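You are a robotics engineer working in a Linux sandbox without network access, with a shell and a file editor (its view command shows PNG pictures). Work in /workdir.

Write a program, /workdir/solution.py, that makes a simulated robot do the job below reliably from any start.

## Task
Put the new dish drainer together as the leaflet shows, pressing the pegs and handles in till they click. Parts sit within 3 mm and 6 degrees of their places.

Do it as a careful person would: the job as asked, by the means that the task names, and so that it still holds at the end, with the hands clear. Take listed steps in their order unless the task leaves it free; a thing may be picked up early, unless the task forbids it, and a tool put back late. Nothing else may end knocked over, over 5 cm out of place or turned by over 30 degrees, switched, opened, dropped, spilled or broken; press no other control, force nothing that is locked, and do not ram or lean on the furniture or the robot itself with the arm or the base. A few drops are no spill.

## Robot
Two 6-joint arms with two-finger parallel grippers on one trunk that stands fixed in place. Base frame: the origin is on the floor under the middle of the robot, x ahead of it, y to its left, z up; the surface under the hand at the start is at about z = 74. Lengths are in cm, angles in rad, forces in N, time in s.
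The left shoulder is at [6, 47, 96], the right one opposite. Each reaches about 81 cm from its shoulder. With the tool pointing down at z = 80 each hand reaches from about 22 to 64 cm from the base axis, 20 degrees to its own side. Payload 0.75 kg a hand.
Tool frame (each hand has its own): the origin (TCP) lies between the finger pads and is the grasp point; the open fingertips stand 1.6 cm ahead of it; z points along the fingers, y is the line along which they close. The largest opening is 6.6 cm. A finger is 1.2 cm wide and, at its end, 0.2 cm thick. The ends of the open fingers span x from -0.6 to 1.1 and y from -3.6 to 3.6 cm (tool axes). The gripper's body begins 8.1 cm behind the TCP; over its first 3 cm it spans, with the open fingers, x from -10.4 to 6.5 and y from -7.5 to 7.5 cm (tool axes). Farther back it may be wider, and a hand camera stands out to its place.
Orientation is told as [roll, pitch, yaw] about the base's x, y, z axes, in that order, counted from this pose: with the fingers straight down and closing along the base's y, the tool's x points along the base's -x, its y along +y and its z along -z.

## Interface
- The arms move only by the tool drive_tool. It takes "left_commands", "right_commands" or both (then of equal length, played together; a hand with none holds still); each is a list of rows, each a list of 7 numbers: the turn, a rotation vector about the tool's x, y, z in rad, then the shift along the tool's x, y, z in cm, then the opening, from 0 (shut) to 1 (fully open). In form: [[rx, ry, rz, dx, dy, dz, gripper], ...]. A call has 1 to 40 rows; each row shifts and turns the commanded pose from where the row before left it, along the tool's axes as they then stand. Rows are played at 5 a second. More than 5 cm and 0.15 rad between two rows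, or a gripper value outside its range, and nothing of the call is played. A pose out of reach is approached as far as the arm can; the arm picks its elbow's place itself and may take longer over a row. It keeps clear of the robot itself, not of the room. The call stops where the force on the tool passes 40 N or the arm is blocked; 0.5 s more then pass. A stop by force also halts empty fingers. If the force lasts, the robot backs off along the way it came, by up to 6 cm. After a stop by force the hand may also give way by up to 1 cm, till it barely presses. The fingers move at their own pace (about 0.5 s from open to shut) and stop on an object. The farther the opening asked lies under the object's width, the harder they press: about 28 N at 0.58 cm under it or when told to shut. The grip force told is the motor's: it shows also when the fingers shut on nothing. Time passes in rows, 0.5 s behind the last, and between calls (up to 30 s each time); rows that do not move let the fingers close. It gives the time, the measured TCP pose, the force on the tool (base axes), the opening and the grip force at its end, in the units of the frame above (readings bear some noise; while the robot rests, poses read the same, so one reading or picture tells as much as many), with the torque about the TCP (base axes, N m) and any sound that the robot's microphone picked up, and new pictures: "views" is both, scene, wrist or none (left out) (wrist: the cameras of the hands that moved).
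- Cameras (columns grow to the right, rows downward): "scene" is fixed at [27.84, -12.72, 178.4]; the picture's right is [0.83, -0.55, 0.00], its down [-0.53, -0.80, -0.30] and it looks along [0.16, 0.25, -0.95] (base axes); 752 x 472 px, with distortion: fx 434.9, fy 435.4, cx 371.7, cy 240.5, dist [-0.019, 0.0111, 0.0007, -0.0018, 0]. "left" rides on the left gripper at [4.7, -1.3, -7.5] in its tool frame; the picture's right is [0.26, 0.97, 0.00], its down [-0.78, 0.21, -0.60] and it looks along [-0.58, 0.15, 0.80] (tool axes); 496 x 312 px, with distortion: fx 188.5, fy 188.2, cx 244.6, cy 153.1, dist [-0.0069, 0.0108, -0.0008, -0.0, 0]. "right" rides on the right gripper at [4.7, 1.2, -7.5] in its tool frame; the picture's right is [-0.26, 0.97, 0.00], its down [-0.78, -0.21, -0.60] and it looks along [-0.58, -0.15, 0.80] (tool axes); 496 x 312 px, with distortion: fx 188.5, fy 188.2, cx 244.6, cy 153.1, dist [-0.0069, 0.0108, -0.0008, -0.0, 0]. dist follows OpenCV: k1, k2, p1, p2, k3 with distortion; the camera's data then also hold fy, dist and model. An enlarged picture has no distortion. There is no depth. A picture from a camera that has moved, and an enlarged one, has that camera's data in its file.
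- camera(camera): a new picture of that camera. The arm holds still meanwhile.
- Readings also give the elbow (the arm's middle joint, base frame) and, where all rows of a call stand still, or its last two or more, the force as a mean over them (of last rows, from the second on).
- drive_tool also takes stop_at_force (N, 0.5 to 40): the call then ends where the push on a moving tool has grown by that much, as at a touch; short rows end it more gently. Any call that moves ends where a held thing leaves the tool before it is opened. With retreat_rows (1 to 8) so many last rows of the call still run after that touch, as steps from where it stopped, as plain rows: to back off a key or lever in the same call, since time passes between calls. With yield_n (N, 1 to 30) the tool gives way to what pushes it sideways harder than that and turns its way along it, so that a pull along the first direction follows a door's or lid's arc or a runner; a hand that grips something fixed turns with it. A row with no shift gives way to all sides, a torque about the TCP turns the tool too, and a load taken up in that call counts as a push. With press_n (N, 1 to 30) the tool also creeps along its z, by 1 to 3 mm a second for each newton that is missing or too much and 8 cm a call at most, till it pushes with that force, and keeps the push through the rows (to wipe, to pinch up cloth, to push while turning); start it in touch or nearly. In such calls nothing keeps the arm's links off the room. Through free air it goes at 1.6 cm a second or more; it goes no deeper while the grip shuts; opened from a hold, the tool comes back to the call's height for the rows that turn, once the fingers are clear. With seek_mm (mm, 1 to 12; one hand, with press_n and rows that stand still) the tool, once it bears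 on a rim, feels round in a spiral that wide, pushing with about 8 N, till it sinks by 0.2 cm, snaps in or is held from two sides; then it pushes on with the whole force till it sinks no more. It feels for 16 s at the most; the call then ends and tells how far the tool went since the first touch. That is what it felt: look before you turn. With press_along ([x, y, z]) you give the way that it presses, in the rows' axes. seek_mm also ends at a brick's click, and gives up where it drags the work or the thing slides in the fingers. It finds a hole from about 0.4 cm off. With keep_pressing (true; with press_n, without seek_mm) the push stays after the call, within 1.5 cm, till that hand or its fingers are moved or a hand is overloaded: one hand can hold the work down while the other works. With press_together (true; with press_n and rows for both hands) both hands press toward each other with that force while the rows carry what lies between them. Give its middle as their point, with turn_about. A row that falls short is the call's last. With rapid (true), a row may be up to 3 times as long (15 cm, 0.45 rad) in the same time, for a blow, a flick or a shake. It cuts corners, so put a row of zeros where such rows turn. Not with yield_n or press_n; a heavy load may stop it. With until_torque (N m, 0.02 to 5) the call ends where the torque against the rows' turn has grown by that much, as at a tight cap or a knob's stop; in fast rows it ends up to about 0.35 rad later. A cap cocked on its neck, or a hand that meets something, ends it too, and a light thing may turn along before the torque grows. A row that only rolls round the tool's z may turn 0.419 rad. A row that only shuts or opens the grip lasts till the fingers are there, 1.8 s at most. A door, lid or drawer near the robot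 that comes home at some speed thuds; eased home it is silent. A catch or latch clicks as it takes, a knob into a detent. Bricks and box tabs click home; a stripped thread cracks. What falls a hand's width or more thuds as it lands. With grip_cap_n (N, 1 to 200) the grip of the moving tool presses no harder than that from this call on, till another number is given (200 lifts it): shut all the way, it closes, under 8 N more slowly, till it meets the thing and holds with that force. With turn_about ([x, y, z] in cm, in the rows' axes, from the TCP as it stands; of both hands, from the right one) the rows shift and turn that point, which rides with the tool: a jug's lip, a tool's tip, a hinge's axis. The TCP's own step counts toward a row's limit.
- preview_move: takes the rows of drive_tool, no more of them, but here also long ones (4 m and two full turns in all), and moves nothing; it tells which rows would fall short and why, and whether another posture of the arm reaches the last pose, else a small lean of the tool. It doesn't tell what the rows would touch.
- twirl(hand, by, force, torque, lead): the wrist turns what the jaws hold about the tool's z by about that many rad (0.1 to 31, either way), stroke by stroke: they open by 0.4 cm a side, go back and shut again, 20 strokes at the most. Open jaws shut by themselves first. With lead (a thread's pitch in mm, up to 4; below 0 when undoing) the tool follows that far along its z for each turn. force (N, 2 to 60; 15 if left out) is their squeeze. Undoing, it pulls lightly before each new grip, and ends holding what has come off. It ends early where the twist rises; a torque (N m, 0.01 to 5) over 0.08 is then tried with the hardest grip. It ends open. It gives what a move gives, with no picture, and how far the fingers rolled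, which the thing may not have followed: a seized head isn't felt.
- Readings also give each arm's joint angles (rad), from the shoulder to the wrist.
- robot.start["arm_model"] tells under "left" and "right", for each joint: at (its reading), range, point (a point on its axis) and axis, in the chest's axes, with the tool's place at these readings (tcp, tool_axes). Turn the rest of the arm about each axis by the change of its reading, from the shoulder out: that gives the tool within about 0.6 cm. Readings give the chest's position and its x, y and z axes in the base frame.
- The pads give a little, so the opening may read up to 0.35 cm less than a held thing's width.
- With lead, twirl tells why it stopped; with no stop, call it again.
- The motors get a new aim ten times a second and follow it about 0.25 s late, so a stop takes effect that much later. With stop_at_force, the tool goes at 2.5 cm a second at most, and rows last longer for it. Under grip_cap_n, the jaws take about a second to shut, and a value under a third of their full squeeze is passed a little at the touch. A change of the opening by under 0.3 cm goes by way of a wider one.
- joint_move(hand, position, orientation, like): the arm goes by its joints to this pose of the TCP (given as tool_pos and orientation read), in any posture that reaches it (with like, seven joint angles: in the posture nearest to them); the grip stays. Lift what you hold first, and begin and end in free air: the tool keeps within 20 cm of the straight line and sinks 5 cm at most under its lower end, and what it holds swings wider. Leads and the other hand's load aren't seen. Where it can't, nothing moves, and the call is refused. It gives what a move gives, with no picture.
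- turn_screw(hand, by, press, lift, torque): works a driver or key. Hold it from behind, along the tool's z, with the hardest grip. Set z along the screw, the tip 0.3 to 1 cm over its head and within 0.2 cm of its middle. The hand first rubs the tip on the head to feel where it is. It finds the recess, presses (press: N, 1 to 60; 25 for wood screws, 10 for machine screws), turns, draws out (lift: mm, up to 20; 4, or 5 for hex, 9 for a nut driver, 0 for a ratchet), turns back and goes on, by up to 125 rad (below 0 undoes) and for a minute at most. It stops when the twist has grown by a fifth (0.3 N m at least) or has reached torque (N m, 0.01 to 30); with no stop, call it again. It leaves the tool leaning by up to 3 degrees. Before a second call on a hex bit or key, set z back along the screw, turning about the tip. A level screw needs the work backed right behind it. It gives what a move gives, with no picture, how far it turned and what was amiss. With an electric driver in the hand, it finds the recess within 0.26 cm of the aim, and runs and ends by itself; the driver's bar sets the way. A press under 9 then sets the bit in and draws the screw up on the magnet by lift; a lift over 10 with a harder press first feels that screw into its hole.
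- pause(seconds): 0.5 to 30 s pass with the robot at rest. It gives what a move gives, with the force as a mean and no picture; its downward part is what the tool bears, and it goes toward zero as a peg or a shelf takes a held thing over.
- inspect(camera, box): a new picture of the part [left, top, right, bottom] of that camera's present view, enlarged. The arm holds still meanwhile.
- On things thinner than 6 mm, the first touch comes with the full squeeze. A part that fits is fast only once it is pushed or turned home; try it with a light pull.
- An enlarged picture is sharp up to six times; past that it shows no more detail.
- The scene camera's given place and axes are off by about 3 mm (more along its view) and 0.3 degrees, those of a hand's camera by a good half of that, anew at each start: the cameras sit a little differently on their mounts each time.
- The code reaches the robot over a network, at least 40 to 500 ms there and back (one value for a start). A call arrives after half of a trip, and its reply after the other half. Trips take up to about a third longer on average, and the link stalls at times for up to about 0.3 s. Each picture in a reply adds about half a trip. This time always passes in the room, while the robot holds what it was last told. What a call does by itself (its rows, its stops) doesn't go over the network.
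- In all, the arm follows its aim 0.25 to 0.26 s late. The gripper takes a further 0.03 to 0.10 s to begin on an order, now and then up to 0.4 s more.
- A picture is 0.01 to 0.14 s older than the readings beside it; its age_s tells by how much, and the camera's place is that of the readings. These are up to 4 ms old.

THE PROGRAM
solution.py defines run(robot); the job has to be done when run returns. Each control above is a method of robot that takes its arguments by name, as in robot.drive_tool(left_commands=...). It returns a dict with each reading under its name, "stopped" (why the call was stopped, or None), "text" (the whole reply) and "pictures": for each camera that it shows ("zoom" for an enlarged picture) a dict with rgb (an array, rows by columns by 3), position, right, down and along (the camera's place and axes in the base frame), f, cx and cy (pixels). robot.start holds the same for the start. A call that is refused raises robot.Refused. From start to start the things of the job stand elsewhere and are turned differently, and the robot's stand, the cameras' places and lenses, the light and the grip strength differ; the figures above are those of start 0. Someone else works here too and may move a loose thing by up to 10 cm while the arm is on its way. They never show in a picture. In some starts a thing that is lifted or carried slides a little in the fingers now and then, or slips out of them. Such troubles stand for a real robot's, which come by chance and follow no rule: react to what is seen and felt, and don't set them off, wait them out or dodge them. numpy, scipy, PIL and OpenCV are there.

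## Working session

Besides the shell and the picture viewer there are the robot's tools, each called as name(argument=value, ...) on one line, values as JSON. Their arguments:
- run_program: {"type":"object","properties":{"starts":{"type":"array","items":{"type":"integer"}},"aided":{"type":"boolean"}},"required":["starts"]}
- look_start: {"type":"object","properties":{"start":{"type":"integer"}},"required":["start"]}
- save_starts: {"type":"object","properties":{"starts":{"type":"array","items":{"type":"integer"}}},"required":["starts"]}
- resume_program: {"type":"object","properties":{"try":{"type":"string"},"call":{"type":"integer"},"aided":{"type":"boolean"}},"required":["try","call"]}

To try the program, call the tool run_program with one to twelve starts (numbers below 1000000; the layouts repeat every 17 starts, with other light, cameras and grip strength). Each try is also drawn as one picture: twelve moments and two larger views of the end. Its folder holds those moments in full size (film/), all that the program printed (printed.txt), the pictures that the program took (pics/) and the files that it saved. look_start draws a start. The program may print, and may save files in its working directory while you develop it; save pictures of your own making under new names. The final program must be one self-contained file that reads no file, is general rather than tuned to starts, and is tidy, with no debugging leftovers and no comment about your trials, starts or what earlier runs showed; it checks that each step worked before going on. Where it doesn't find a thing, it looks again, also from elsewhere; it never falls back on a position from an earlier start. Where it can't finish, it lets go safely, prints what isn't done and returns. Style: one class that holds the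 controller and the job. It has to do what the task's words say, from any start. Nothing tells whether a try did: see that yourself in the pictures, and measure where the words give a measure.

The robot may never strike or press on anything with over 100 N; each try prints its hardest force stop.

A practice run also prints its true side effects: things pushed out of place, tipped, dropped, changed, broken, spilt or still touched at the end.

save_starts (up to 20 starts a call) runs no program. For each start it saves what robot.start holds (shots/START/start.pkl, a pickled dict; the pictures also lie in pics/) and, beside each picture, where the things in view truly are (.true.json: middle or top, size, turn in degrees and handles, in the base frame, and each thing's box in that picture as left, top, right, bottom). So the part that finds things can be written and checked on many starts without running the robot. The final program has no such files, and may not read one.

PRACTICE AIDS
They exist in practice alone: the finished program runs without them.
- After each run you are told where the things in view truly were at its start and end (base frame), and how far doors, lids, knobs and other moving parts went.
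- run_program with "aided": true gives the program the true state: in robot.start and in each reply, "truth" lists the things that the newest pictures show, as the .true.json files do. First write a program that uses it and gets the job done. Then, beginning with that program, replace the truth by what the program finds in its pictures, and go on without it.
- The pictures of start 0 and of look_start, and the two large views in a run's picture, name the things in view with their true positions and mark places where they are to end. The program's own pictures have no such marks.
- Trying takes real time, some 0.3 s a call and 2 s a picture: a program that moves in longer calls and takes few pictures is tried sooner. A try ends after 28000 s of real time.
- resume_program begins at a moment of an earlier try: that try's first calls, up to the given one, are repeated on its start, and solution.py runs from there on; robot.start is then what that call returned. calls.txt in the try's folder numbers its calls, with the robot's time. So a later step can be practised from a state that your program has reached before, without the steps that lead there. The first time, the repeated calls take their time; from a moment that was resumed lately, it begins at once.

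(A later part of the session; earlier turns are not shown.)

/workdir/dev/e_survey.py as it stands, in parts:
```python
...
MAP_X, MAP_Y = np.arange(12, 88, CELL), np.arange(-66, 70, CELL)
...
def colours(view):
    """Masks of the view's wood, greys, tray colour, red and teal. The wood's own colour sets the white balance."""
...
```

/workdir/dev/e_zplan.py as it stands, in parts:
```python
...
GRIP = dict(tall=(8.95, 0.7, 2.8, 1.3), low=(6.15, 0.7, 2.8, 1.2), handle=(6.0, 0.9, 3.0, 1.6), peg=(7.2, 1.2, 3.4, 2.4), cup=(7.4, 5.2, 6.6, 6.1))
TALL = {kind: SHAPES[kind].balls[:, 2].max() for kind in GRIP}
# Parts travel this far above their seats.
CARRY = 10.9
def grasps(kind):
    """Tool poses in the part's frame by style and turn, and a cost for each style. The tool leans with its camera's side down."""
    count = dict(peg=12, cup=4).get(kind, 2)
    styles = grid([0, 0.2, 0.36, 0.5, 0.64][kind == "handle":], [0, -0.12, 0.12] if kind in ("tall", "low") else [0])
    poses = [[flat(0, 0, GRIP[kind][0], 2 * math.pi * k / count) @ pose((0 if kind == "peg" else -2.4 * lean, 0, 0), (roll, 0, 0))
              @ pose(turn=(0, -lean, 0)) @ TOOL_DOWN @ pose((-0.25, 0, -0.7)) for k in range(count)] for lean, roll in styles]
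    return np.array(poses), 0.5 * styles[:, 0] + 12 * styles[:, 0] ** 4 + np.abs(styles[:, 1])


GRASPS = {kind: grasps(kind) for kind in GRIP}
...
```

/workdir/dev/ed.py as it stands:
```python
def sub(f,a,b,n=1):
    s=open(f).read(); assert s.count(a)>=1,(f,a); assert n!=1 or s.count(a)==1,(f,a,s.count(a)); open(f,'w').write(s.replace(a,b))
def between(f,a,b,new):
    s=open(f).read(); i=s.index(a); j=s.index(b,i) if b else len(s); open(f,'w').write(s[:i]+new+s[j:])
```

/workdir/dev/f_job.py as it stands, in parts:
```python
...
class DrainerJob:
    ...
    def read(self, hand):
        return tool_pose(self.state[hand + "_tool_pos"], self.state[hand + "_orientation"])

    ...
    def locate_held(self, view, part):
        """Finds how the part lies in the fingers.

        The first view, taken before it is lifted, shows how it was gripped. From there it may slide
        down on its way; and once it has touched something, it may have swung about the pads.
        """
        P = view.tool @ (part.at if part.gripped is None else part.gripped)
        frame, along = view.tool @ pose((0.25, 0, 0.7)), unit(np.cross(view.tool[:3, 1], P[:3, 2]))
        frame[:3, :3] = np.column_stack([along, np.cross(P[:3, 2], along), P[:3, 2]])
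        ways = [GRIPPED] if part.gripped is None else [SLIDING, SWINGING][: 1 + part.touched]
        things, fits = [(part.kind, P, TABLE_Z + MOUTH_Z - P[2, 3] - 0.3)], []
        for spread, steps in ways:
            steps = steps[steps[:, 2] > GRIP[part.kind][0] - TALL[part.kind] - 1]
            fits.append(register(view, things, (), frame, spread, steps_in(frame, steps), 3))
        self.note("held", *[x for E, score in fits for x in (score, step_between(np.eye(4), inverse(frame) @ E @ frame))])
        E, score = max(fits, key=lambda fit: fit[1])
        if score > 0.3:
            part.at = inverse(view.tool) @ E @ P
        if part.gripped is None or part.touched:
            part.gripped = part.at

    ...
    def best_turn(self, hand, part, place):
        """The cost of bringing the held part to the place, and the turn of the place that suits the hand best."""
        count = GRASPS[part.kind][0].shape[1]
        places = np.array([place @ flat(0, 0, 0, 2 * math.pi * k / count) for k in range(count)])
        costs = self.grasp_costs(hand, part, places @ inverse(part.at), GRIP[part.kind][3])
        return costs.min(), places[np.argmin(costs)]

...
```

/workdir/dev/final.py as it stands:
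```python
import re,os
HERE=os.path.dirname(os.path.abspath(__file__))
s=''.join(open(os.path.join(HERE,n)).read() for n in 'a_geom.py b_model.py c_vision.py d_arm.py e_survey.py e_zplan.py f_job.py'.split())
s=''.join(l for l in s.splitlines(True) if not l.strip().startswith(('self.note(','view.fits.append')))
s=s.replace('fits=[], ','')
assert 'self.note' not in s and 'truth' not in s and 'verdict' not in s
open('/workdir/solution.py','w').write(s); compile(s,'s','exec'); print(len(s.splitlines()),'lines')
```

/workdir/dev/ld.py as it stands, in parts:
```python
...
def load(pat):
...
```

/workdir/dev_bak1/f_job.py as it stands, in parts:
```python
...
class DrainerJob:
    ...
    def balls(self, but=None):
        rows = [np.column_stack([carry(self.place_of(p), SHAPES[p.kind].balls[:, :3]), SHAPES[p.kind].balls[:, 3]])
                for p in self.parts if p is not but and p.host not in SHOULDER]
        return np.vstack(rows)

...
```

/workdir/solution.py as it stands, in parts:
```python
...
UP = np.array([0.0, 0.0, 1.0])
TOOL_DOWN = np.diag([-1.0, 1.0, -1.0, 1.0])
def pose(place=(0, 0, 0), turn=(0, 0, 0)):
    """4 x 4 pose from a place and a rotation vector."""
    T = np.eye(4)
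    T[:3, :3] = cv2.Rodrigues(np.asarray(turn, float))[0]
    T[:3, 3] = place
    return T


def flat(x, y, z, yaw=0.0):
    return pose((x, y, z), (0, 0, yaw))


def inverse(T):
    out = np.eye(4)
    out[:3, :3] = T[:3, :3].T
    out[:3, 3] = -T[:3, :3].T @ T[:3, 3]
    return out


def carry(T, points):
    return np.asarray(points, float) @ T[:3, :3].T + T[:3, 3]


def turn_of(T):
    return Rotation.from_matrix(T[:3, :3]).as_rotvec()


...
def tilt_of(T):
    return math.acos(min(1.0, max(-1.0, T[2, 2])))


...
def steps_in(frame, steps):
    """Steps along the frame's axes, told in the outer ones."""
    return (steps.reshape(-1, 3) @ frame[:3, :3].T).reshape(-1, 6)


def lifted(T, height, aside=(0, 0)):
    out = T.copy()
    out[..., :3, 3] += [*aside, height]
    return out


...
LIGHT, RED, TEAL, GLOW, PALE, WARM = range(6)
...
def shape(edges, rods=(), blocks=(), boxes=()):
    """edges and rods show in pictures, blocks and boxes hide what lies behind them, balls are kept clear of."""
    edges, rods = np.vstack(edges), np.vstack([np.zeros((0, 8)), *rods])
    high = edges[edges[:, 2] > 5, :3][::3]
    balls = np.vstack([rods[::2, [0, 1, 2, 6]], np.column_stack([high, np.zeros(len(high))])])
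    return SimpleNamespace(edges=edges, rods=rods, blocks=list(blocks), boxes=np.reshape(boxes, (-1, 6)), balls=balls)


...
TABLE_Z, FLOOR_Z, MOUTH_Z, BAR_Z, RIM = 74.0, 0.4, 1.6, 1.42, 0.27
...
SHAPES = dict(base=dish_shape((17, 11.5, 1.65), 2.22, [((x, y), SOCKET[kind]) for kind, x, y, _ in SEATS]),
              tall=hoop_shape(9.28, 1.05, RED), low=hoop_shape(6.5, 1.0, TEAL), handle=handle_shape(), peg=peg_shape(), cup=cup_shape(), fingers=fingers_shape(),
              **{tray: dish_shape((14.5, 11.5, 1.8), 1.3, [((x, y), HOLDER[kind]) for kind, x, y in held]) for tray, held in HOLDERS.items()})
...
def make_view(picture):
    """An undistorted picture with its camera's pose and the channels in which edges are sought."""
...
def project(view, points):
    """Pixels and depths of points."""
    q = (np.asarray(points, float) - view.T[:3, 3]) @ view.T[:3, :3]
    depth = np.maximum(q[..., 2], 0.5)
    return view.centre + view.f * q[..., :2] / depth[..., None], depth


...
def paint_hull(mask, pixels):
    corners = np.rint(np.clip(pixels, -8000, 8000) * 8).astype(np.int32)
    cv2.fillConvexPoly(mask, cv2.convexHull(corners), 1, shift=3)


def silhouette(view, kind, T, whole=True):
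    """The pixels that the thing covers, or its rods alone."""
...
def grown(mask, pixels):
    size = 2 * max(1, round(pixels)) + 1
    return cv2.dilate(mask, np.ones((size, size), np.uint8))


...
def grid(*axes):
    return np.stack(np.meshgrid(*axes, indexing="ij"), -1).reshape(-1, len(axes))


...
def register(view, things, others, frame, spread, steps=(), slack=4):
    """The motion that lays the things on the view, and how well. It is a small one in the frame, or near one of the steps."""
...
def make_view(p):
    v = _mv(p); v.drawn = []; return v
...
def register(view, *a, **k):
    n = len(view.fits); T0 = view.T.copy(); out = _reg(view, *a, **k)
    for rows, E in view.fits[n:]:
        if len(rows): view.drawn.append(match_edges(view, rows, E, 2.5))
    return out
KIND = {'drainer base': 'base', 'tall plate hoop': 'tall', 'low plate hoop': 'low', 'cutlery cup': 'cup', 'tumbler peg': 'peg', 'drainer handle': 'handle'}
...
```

View /workdir/a.png

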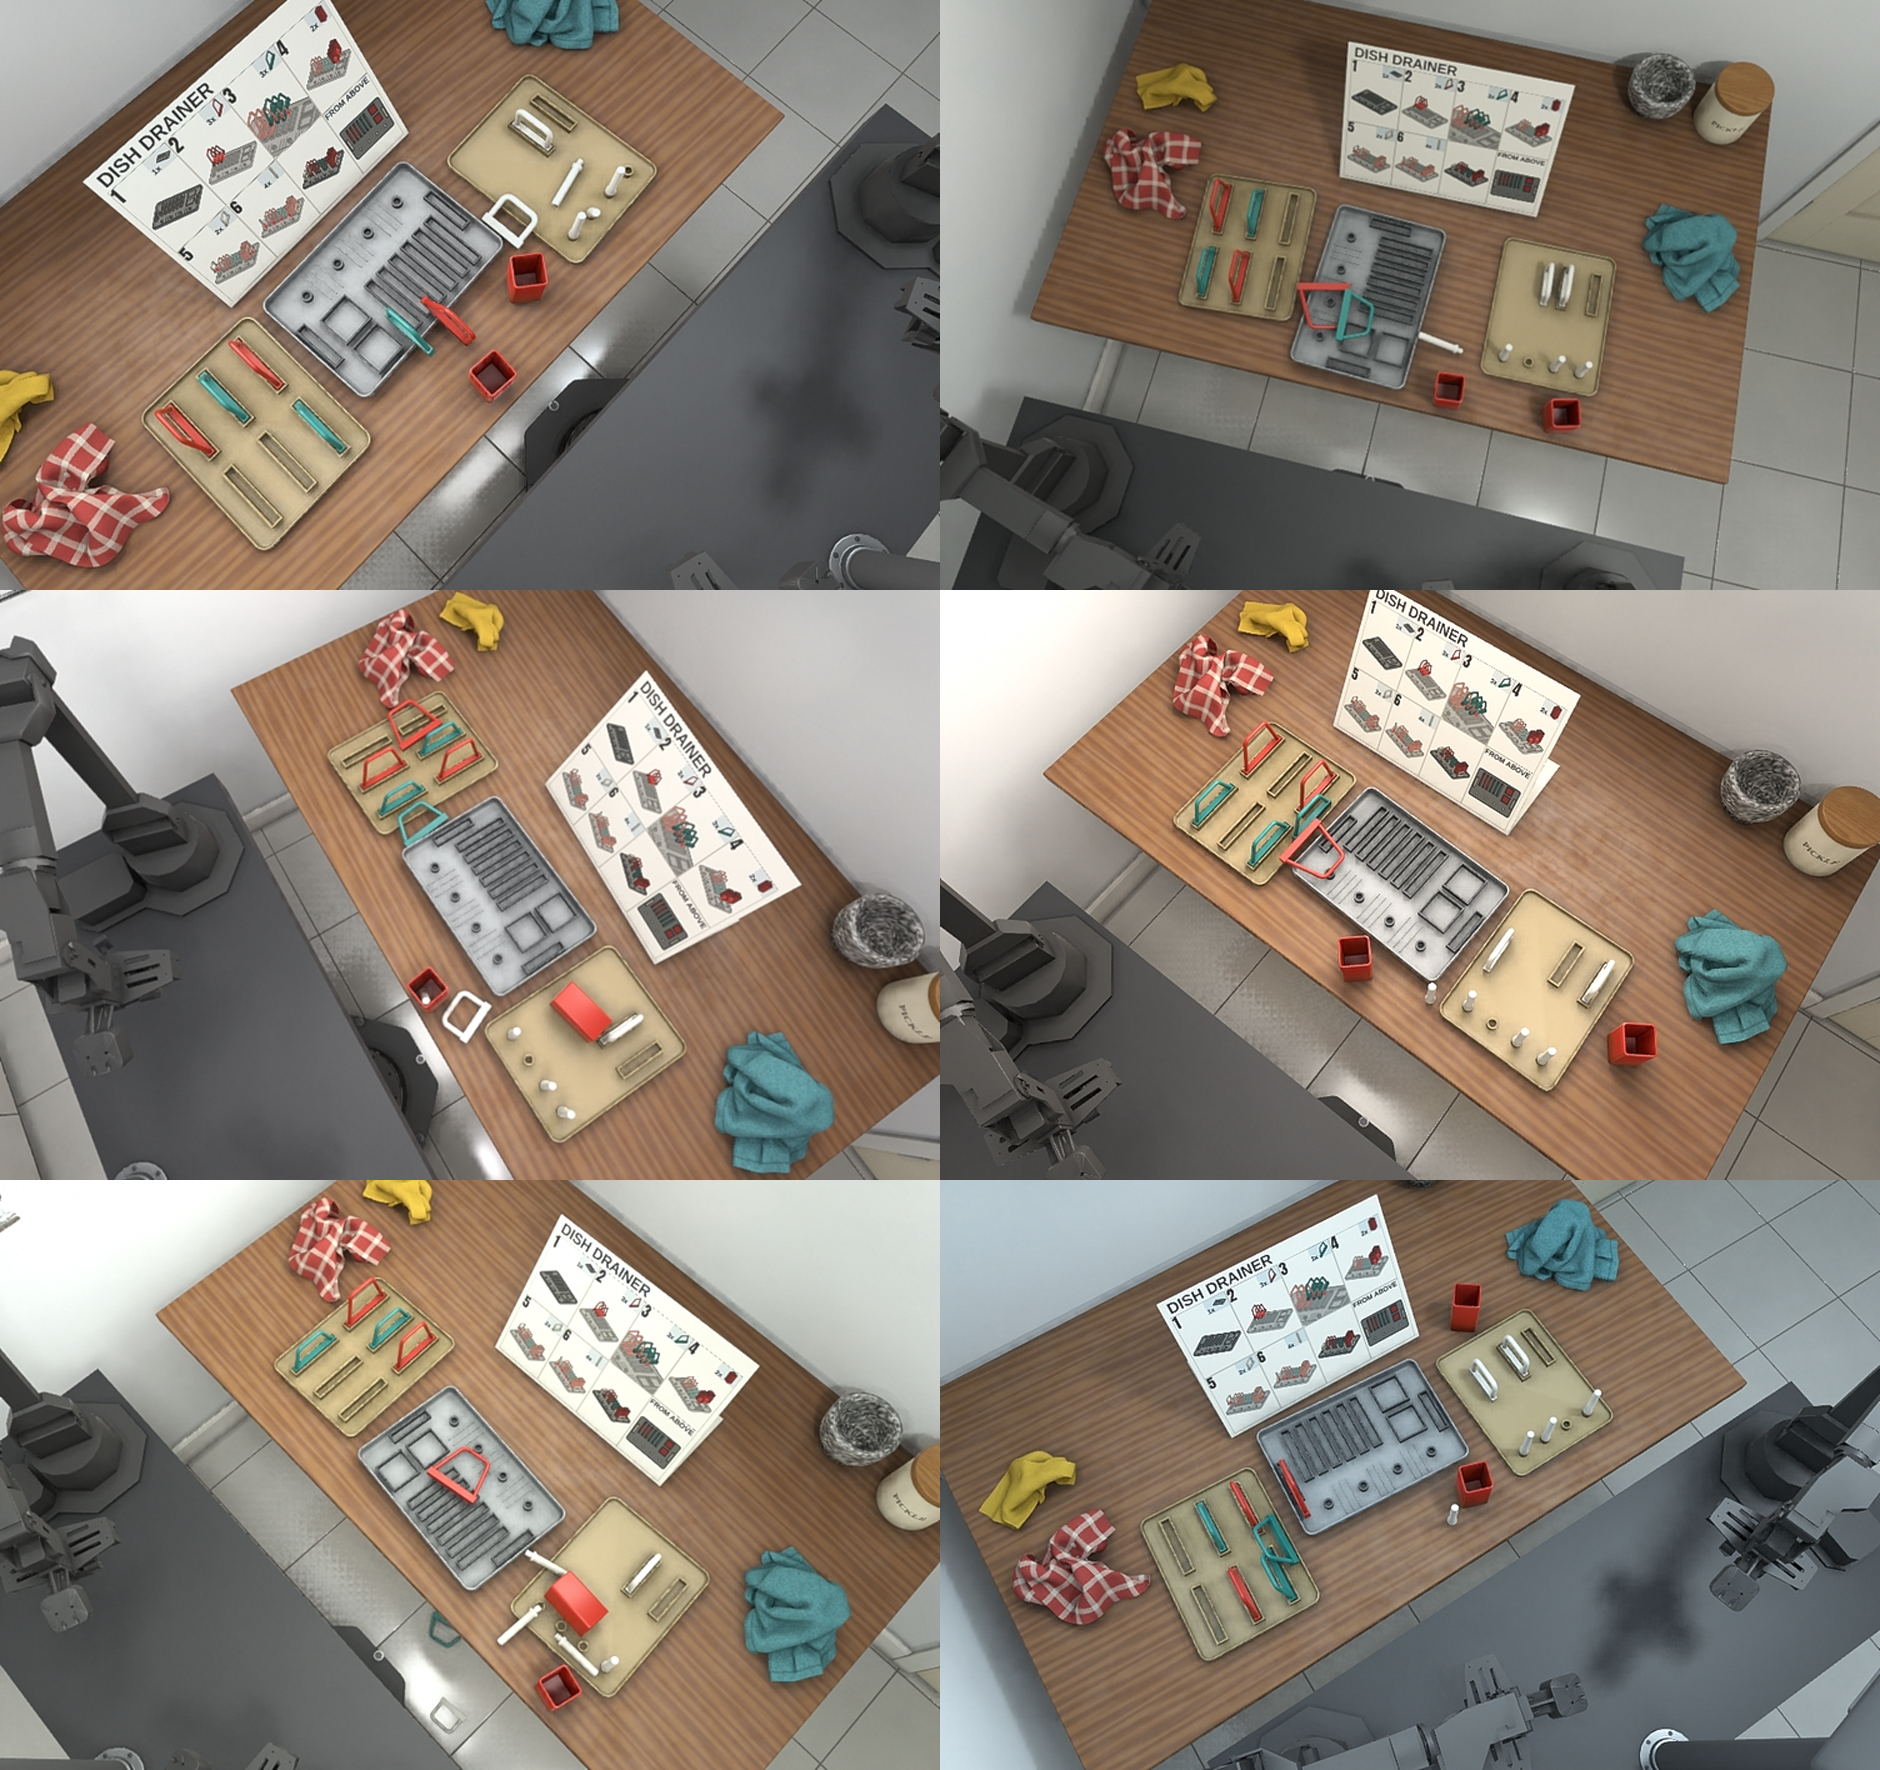

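```bash
cd /workdir/dev; grep -n "^# ------" e_survey.py e_zplan.py; tail -c 300 e_zplan.py | cat -A | tail -3; head -3 e_zplan.py; cat > e_zz_stray.py <<'E'


# ---------------------------------------------------------------- parts that have fallen

# The channel in which each kind stands out from what it may lie on, and by how much at least.
STANDS_OUT = dict(tall=(RED, 0.2), cup=(RED, 0.2), low=(TEAL, 0.12), handle=(LIGHT, 0.12), peg=(LIGHT, 0.12))


def resting(kind, tilt):
    """The pose in which a part, tipped by so much, rests on a level frame with its middle over the origin."""
    T = pose(turn=(tilt, 0, 0))
    return lifted(T, -carry(T, OUTLINES[kind])[:, 2].min(), -T[:2, 2] * TALL[kind] / 2)


def under(view, pixel, z):
    """The point at this height that the view shows at this pixel."""
    ray = view.T[:3, :3] @ np.r_[(pixel - view.centre) / view.f, 1]
    return view.T[:3, 3] + ray * (z - view.T[2, 3]) / ray[2]


def newcomers(view, before, kind, known):
    """The pixels that have taken this kind's colour since an earlier view and belong to none of the known things (kind, pose)."""
    channel, least = STANDS_OUT[kind]
    corners = grid([40, 60], [-20, 20], [TABLE_Z])
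    warp = cv2.getPerspectiveTransform(*[project(v, corners)[0].astype(np.float32) for v in (before, view)])
    earlier = cv2.warpPerspective(before.channels[channel], warp, view.hidden.shape[::-1], borderMode=cv2.BORDER_REPLICATE)
    rise, masks = cv2.GaussianBlur(view.channels[channel] - earlier, (0, 0), 0.7), colours(view)
    table = np.zeros_like(view.hidden)
    paint_hull(table, project(view, grid(MAP_X[[12, -1]], MAP_Y[[0, -1]], [TABLE_Z]))[0])
    for other, T in known:
        table &= 1 - grown(silhouette(view, other, T), 1)
    return table & (1 - view.hidden) & (rise - np.median(rise) > least) & ~masks.wood & ~masks.tray


def stray_guesses(view, patch, kind):
    """Poses in which a part would cover this patch of pixels, the likeliest first."""
    centre, found = np.argwhere(patch).mean(0)[::-1], []
    scale = view.f / np.linalg.norm(under(view, centre, TABLE_Z) - view.T[:3, 3])
    size, play = round(14 * scale), round(2.5 * scale)
    seen = cv2.getRectSubPix(patch, (size + 2 * play,) * 2, tuple(centre))
    for tilt, yaw in grid(np.arange(0, 1.9, 0.26), np.arange(0, 2 * math.pi, 0.2)):
        T = flat(0, 0, TABLE_Z + FLOOR_Z, yaw) @ resting(kind, tilt)
        z = carry(T, TALL[kind] / 2 * UP)[2]
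        cover = cv2.getRectSubPix(silhouette(view, kind, lifted(T, 0, under(view, centre, z)[:2])), (size, size), tuple(centre))
        _, common, _, at = cv2.minMaxLoc(cv2.matchTemplate(seen, cover, cv2.TM_CCORR))
        found.append((common / (cover.sum() + patch.sum() - common), lifted(T, 0, under(view, centre + at - play, z)[:2])))
    guesses = []
    for share, T in sorted(found, key=lambda guess: -guess[0]):
        if share > 0.25 and not any(alike(kind, T, other) < 0.3 for other in guesses):
            guesses.append(T)
    return guesses[:10]


def alike(kind, A, B):
    """By how much two poses of a part are turned against each other, as far as that shows."""
    return min(np.linalg.norm(turn_of(inverse(A) @ B @ turn)) for turn in SYMMETRIES[kind])


def patches(mask):
    """The few largest connected patches of a mask."""
    count, labels = cv2.connectedComponents(grown(mask, 2))
    sizes = np.bincount(labels[mask > 0], minlength=count)
    return [mask & (labels == k) for k in np.argsort(-sizes)[:3] if sizes[k] > 25]


def fit_stray(view, kind, T, others, eye, spread, slides):
    """Lays a part on a view. spread and slides tell how far it may be off, across and along its line of sight from the eye."""
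    frame = pose(carry(T, TALL[kind] / 2 * UP))
    frame[:3, :3] = Rotation.align_vectors([eye - frame[:3, 3]], [UP])[0].as_matrix()
    E, score = register(view, [(kind, T, -1)], others, frame, spread, steps_in(frame, slides), 3)
    return E @ T, score
E
python - <<'E'
from ed import *
f='e_zplan.py' if 'Parts travel this far' in open('e_zplan.py').read() else 'e_survey.py'; print(f)
sub(f,'''TALL = {kind: SHAPES[kind].balls[:, 2].max() for kind in GRIP}
''','''OUTLINES = {kind: np.vstack([SHAPES[kind].balls[:, :3], *SHAPES[kind].blocks]) for kind in GRIP}
TALL = {kind: OUTLINES[kind][:, 2].max() for kind in GRIP}
# The turns after which a part looks the same.
SYMMETRIES = {kind: np.array([flat(0, 0, 0, 2 * math.pi * k / count) for k in range(count)])
              for kind, count in dict(tall=2, low=2, handle=2, peg=12, cup=4).items()}
''')
sub(f,'''    count = dict(peg=12, cup=4).get(kind, 2)
''','')
sub(f,'''    poses = [[flat(0, 0, GRIP[kind][0], 2 * math.pi * k / count) @ pose((0 if kind == "peg" else -2.4 * lean, 0, 0), (roll, 0, 0))
              @ pose(turn=(0, -lean, 0)) @ TOOL_DOWN @ pose((-0.25, 0, -0.7)) for k in range(count)] for lean, roll in styles]
''','''    poses = [SYMMETRIES[kind] @ pose((0 if kind == "peg" else -2.4 * lean, 0, GRIP[kind][0]), (roll, 0, 0))
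             @ pose(turn=(0, -lean, 0)) @ TOOL_DOWN @ pose(-PINCH) for lean, roll in styles]
''')
sub(f,'''# Parts travel this far''','''# The point between the pads, in the tool's axes, at which parts are gripped.
PINCH = np.array([0.25, 0, 0.7])
# Parts travel this far''')
sub('f_job.py','''        count = GRASPS[part.kind][0].shape[1]
        places = np.array([place @ flat(0, 0, 0, 2 * math.pi * k / count) for k in range(count)])
''','''        places = place @ SYMMETRIES[part.kind]
''')
sub('f_job.py','view.tool @ pose((0.25, 0, 0.7))','view.tool @ pose(PINCH)')
sub('final.py','e_zplan.py f_job.py','e_zplan.py e_zz_stray.py f_job.py')
E
cat ld.py | head -12; cat > w1.py <<'E'
import sys,os,pickle,time,glob
os.chdir('/tmp'); exec(open('/workdir/solution.py').read())
def shots(d):
    f=open(d+'/shots.pkl','rb'); S=[]
    try:
        while 1: S.append(pickle.load(f))
    except EOFError: return S
def V(s):
    T=s['T']; v=make_view(dict(rgb=cv2.imdecode(s['png'],1),right=T[:3,0],down=T[:3,1],along=T[:3,2],position=T[:3,3],f=s['f'],cx=s['centre'][0],cy=s['centre'][1]))
    v.hidden=np.unpackbits(s['hidden']).reshape(v.hidden.shape); return v
tiles=[]
for d in sorted(glob.glob('/workdir/runs/035_*'))[int(sys.argv[1])::2]:
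    S=shots(d)
    for a,b in zip(S,S[1:]):
        kind=b['tag']; v0,v=V(a),V(b)
        known=[(k,b['dishes'][h]@at if h else at) for k,h,at in b['parts'] if at is not None]
        c0=[np.array(t['centre']) for t in a['truth'] if KIND.get(t['name'])==kind]
        t=max([t for t in b['truth'] if KIND.get(t['name'])==kind],key=lambda t:min(np.linalg.norm(t['centre']-c) for c in c0))
        t0=time.time(); m=newcomers(v,v0,kind,known); P=patches(m); fits=[]
        for p in P:
            for k,T in enumerate(stray_guesses(v,p,kind)):
                T2,sc=fit_stray(v,kind,T,[(k_,T_,-1) for k_,T_ in known],v.T[:3,3],[0.4,0.4,0.5,0.15,0.15,0.15],np.zeros((1,6)))
                c=silhouette(v,kind,T2); iou=(c&p).sum()/max(1,(c|p).sum())
                fits.append((sc*iou,sc,iou,k,T2))
        fits.sort(key=lambda f:-f[0])
        print(d[-2:],kind,t['centre'],t['tilt'],[int(p.sum()) for p in P],'%.0fs'%(time.time()-t0),' | '.join('%.2f %.2f #%d d%.1f t%.0f'%(f[1],f[2],f[3],np.linalg.norm(carry(f[4],TALL[kind]/2*UP)-t['centre']),np.degrees(tilt_of(f[4]))) for f in fits[:3]),flush=True)
E
sh mk.sh; (python w1.py 0 > /tmp/w0.txt 2>&1 & python w1.py 1 > /tmp/w1.txt 2>&1; wait); cat /tmp/w0.txt /tmp/w1.txt
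```

```text
e_survey.py:1:# ---------------------------------------------------------------- the table from above
e_zplan.py:3:# ---------------------------------------------------------------- grasps
e_zplan.py:46:# ---------------------------------------------------------------- where the base should stand
                if graph.hold[node]:$
                    course[-1].path.insert(0, lattice.poses[graph.state[node]])$
    return course[::-1], total$


# ---------------------------------------------------------------- grasps
e_zplan.py
import pickle,glob,sys,os
HERE=os.path.dirname(os.path.abspath(__file__))
exec(''.join(open(os.path.join(HERE,n)).read() for n in 'a_geom.py b_model.py c_vision.py d_arm.py e_survey.py e_zplan.py f_job.py'.split()))
np.set_printoptions(precision=2,suppress=True,linewidth=200)
def load(pat):
    P={}
    for f in sorted(glob.glob(pat+'/dump.pkl')):
        with open(f,'rb') as h:
            while True:
                try: r=pickle.load(h)
                except EOFError: break
                r['run']=f.split('/')[-2]; P.setdefault((r['run'],r['call']),[]).append(r)
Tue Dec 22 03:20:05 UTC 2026
68 peg [46.7, -18.1, 75.2] 92 [223] 4s 0.91 0.75 #0 d0.6 t86 | 0.79 0.67 #7 d1.0 t105 | 0.71 0.72 #2 d4.0 t29
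68 handle [48.9, -6.7, 75.6] 70 [623] 7s 0.88 0.87 #3 d1.1 t76 | 0.88 0.87 #0 d0.8 t73 | 0.90 0.86 #9 d0.9 t78
68 tall [42.9, 13.5, 80.3] 23 [576] 4s 0.78 0.54 #1 d3.0 t10 | 0.61 0.66 #0 d2.6 t5 | 0.40 0.55 #5 d2.4 t14
68 low [47.9, 19.0, 79.1] 17 [432] 3s 0.73 0.78 #9 d1.7 t4 | 0.67 0.83 #8 d1.6 t14 | 0.70 0.75 #0 d1.6 t3
70 low [47.2, 34.9, 75.5] 73 [480] 7s 0.79 0.84 #0 d0.8 t74 | 0.80 0.81 #3 d0.7 t80 | 0.77 0.82 #2 d1.4 t61
70 peg [30.6, 3.6, 79.0] 18 [51] 3s 0.81 0.69 #1 d0.9 t9 | 0.76 0.71 #0 d0.8 t6 | 0.84 0.42 #5 d0.6 t21
70 handle [35.1, -2.2, 74.6] 91 [484] 8s 0.77 0.74 #0 d0.6 t94 | 0.76 0.74 #2 d0.7 t98 | 0.77 0.72 #7 d0.7 t99
70 cup [52.5, -12.8, 77.0] 90 [1063] 11s 0.81 0.83 #1 d0.5 t90 | 0.80 0.83 #0 d0.4 t90 | 0.75 0.84 #7 d1.4 t83
70 tall [57.4, 55.7, 75.7] 86 [361] 3s 0.70 0.56 #0 d0.9 t93 | 0.64 0.60 #9 d1.0 t86 | 0.64 0.59 #2 d0.8 t84
73 tall [54.1, 1.5, 75.8] 99 [536] 3s 0.90 0.75 #2 d0.9 t100 | 0.89 0.75 #7 d0.9 t100 | 0.89 0.73 #0 d0.7 t101
73 peg [49.0, -21.2, 76.1] 100 [261] 4s 0.85 0.84 #1 d0.3 t76 | 0.83 0.85 #0 d0.3 t105 | 0.86 0.79 #6 d0.3 t75
73 low [38.3, -7.4, 0.5] 92 [165] 1s 
73 handle [23.8, -23.6, 0.6] 91 [261] 3s 0.79 0.77 #0 d81.6 t14 | 0.79 0.77 #1 d81.5 t15 | 0.79 0.77 #2 d81.5 t14
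73 cup [50.4, -29.8, 77.5] 90 [782] 12s 0.91 0.53 #0 d0.5 t91 | 0.87 0.53 #9 d0.8 t93 | 0.83 0.52 #8 d0.9 t85
77 peg [34.2, -6.3, 78.7] 0 [89] 4s 0.76 0.53 #4 d4.0 t70 | 0.73 0.44 #3 d0.4 t2 | 0.57 0.46 #1 d1.7 t18
77 cup [48.4, -21.6, 77.0] 90 [729] 10s 0.76 0.77 #4 d1.8 t112 | 0.54 0.88 #8 d3.9 t25 | 0.53 0.84 #0 d2.8 t61
77 low [48.0, 29.6, 77.3] 36 [377] 3s 0.79 0.73 #2 d1.2 t9 | 0.89 0.62 #5 d0.2 t33 | 0.87 0.63 #1 d0.8 t34
77 tall [46.6, 39.5, 76.0] 90 [372, 63] 3s 0.83 0.44 #2 d0.2 t82 | 0.80 0.45 #0 d1.1 t86 | 0.79 0.43 #8 d0.9 t80
77 handle [48.7, -14.1, 76.3] 68 [459] 4s 0.51 0.80 #1 d0.7 t69 | 0.51 0.81 #0 d1.3 t70 | 0.50 0.80 #2 d0.7 t68
69 handle [63.2, -29.1, 77.6] 0 [170] 3s 0.66 0.63 #0 d1.1 t5 | 0.62 0.63 #2 d1.2 t11 | 0.59 0.63 #1 d1.2 t2
69 tall [48.5, 13.0, 76.2] 96 [503] 5s 0.82 0.80 #3 d1.6 t92 | 0.81 0.80 #2 d1.6 t92 | 0.81 0.76 #1 d1.0 t88
69 peg [46.7, -11.1, 75.8] 74 [232] 4s 0.83 0.90 #6 d1.2 t106 | 0.85 0.88 #0 d1.1 t89 | 0.80 0.88 #3 d2.0 t60
69 cup [37.1, -14.6, 78.7] 0 [483] 11s 0.84 0.73 #1 d1.2 t4 | 0.75 0.72 #2 d1.1 t5 | 0.61 0.73 #0 d1.4 t17
69 low [47.8, 6.1, 76.3] 93 [639] 5s 0.66 0.81 #2 d1.4 t77 | 0.66 0.81 #5 d1.3 t85 | 0.66 0.81 #0 d1.7 t92
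72 handle [55.9, -7.8, 77.6] 0 [152] 2s 0.76 0.53 #0 d0.7 t3 | 0.42 0.39 #2 d1.2 t4 | 0.34 0.31 #1 d1.0 t5
72 cup [39.3, 10.6, 78.7] 0 [524] 10s 0.72 0.56 #1 d0.6 t5 | 0.72 0.56 #5 d0.6 t4 | 0.65 0.55 #6 d0.7 t3
72 peg [42.2, -3.0, 78.7] 0 [108] 7s 0.93 0.71 #0 d0.6 t1 | 0.74 0.71 #1 d0.5 t28 | 0.66 0.52 #4 d0.7 t12
72 low [56.7, 35.3, 77.7] 0 [280] 3s 0.86 0.57 #6 d0.8 t3 | 0.70 0.68 #0 d1.1 t27 | 0.83 0.57 #1 d0.7 t4
72 tall [51.3, 29.4, 76.6] 97 [503] 3s 0.89 0.68 #0 d1.7 t91 | 0.89 0.67 #1 d1.4 t93 | 0.88 0.67 #6 d1.3 t92
74 cup [33.6, -1.3, 78.7] 0 [614] 8s 0.83 0.70 #1 d0.6 t5 | 0.82 0.70 #6 d0.5 t5 | 0.78 0.70 #4 d0.5 t5
74 low [44.7, 34.4, 77.2] 42 [464, 254] 4s 0.88 0.64 #3 d0.4 t42 | 0.88 0.64 #5 d1.1 t43 | 0.75 0.75 #0 d1.8 t7
74 handle [50.6, -15.5, 77.6] 0 [193] 3s 0.51 0.48 #1 d0.4 t5 | 0.41 0.41 #3 d1.8 t5 | 0.42 0.39 #4 d1.3 t22
74 tall [51.2, 26.2, 80.1] 11 [265] 3s 0.85 0.81 #5 d1.3 t5 | 0.83 0.82 #0 d1.5 t3 | 0.77 0.75 #3 d1.8 t6
74 peg [31.0, 4.9, 78.7] 0 [111] 7s 0.91 0.91 #9 d0.5 t0 | 0.91 0.88 #0 d0.5 t0 | 0.76 0.80 #1 d0.4 t33
```

```bash
cd /workdir; wc -l dev/*.py | tail -60; cat dev/mk.sh; cat dev/final.py
```

```text
    31 dev/ld.py
    30 dev/lint.py
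    38 dev/mot.py
    44 dev/p1.py
    17 dev/p2.py
    17 dev/p3.py
     9 dev/p4.py
    46 dev/p5.py
    18 dev/p6.py
    17 dev/p7.py
     6 dev/q1.py
    26 dev/q10.py
    10 dev/q11.py
     9 dev/q12.py
    48 dev/q13.py
    12 dev/q14.py
     7 dev/q2.py
     9 dev/q3.py
    10 dev/q4.py
    51 dev/q5.py
    40 dev/q6.py
    56 dev/q7.py
    41 dev/q8.py
    37 dev/q9.py
    78 dev/r1.py
    19 dev/rect.py
    11 dev/s1.py
    18 dev/s2.py
    16 dev/s3.py
     9 dev/seg.py
    13 dev/seg2.py
    13 dev/sheet.py
    17 dev/st.py
    25 dev/st2.py
    22 dev/st3.py
    16 dev/t1.py
    18 dev/t2.py
    18 dev/t3.py
    16 dev/t4.py
    20 dev/top.py
    22 dev/util.py
    27 dev/v1.py
    32 dev/v2.py
     9 dev/v3.py
    21 dev/v4.py
     6 dev/vc.py
     4 dev/vs.py
    26 dev/w1.py
    16 dev/x1.py
    31 dev/x10.py
    30 dev/x11.py
     9 dev/x2.py
    28 dev/x3.py
    14 dev/x4.py
    31 dev/x5.py
    17 dev/x6.py
    65 dev/x7.py
     1 dev/x8.py
     8 dev/x9.py
  4452 total
cd /workdir; python dev/build.py a_geom.py b_model.py c_vision.py d_arm.py $(ls dev | grep '^e_.*py$') f_job.py g_dev.py $1 && python -c "import ast;ast.parse(open('solution.py').read())"; date
import re,os
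HERE=os.path.dirname(os.path.abspath(__file__))
s=''.join(open(os.path.join(HERE,n)).read() for n in 'a_geom.py b_model.py c_vision.py d_arm.py e_survey.py e_zplan.py e_zz_stray.py f_job.py'.split())
s=''.join(l for l in s.splitlines(True) if not l.strip().startswith(('self.note(','view.fits.append')))
s=s.replace('fits=[], ','')
assert 'self.note' not in s and 'truth' not in s and 'verdict' not in s
open('/workdir/solution.py','w').write(s); compile(s,'s','exec'); print(len(s.splitlines()),'lines')
```

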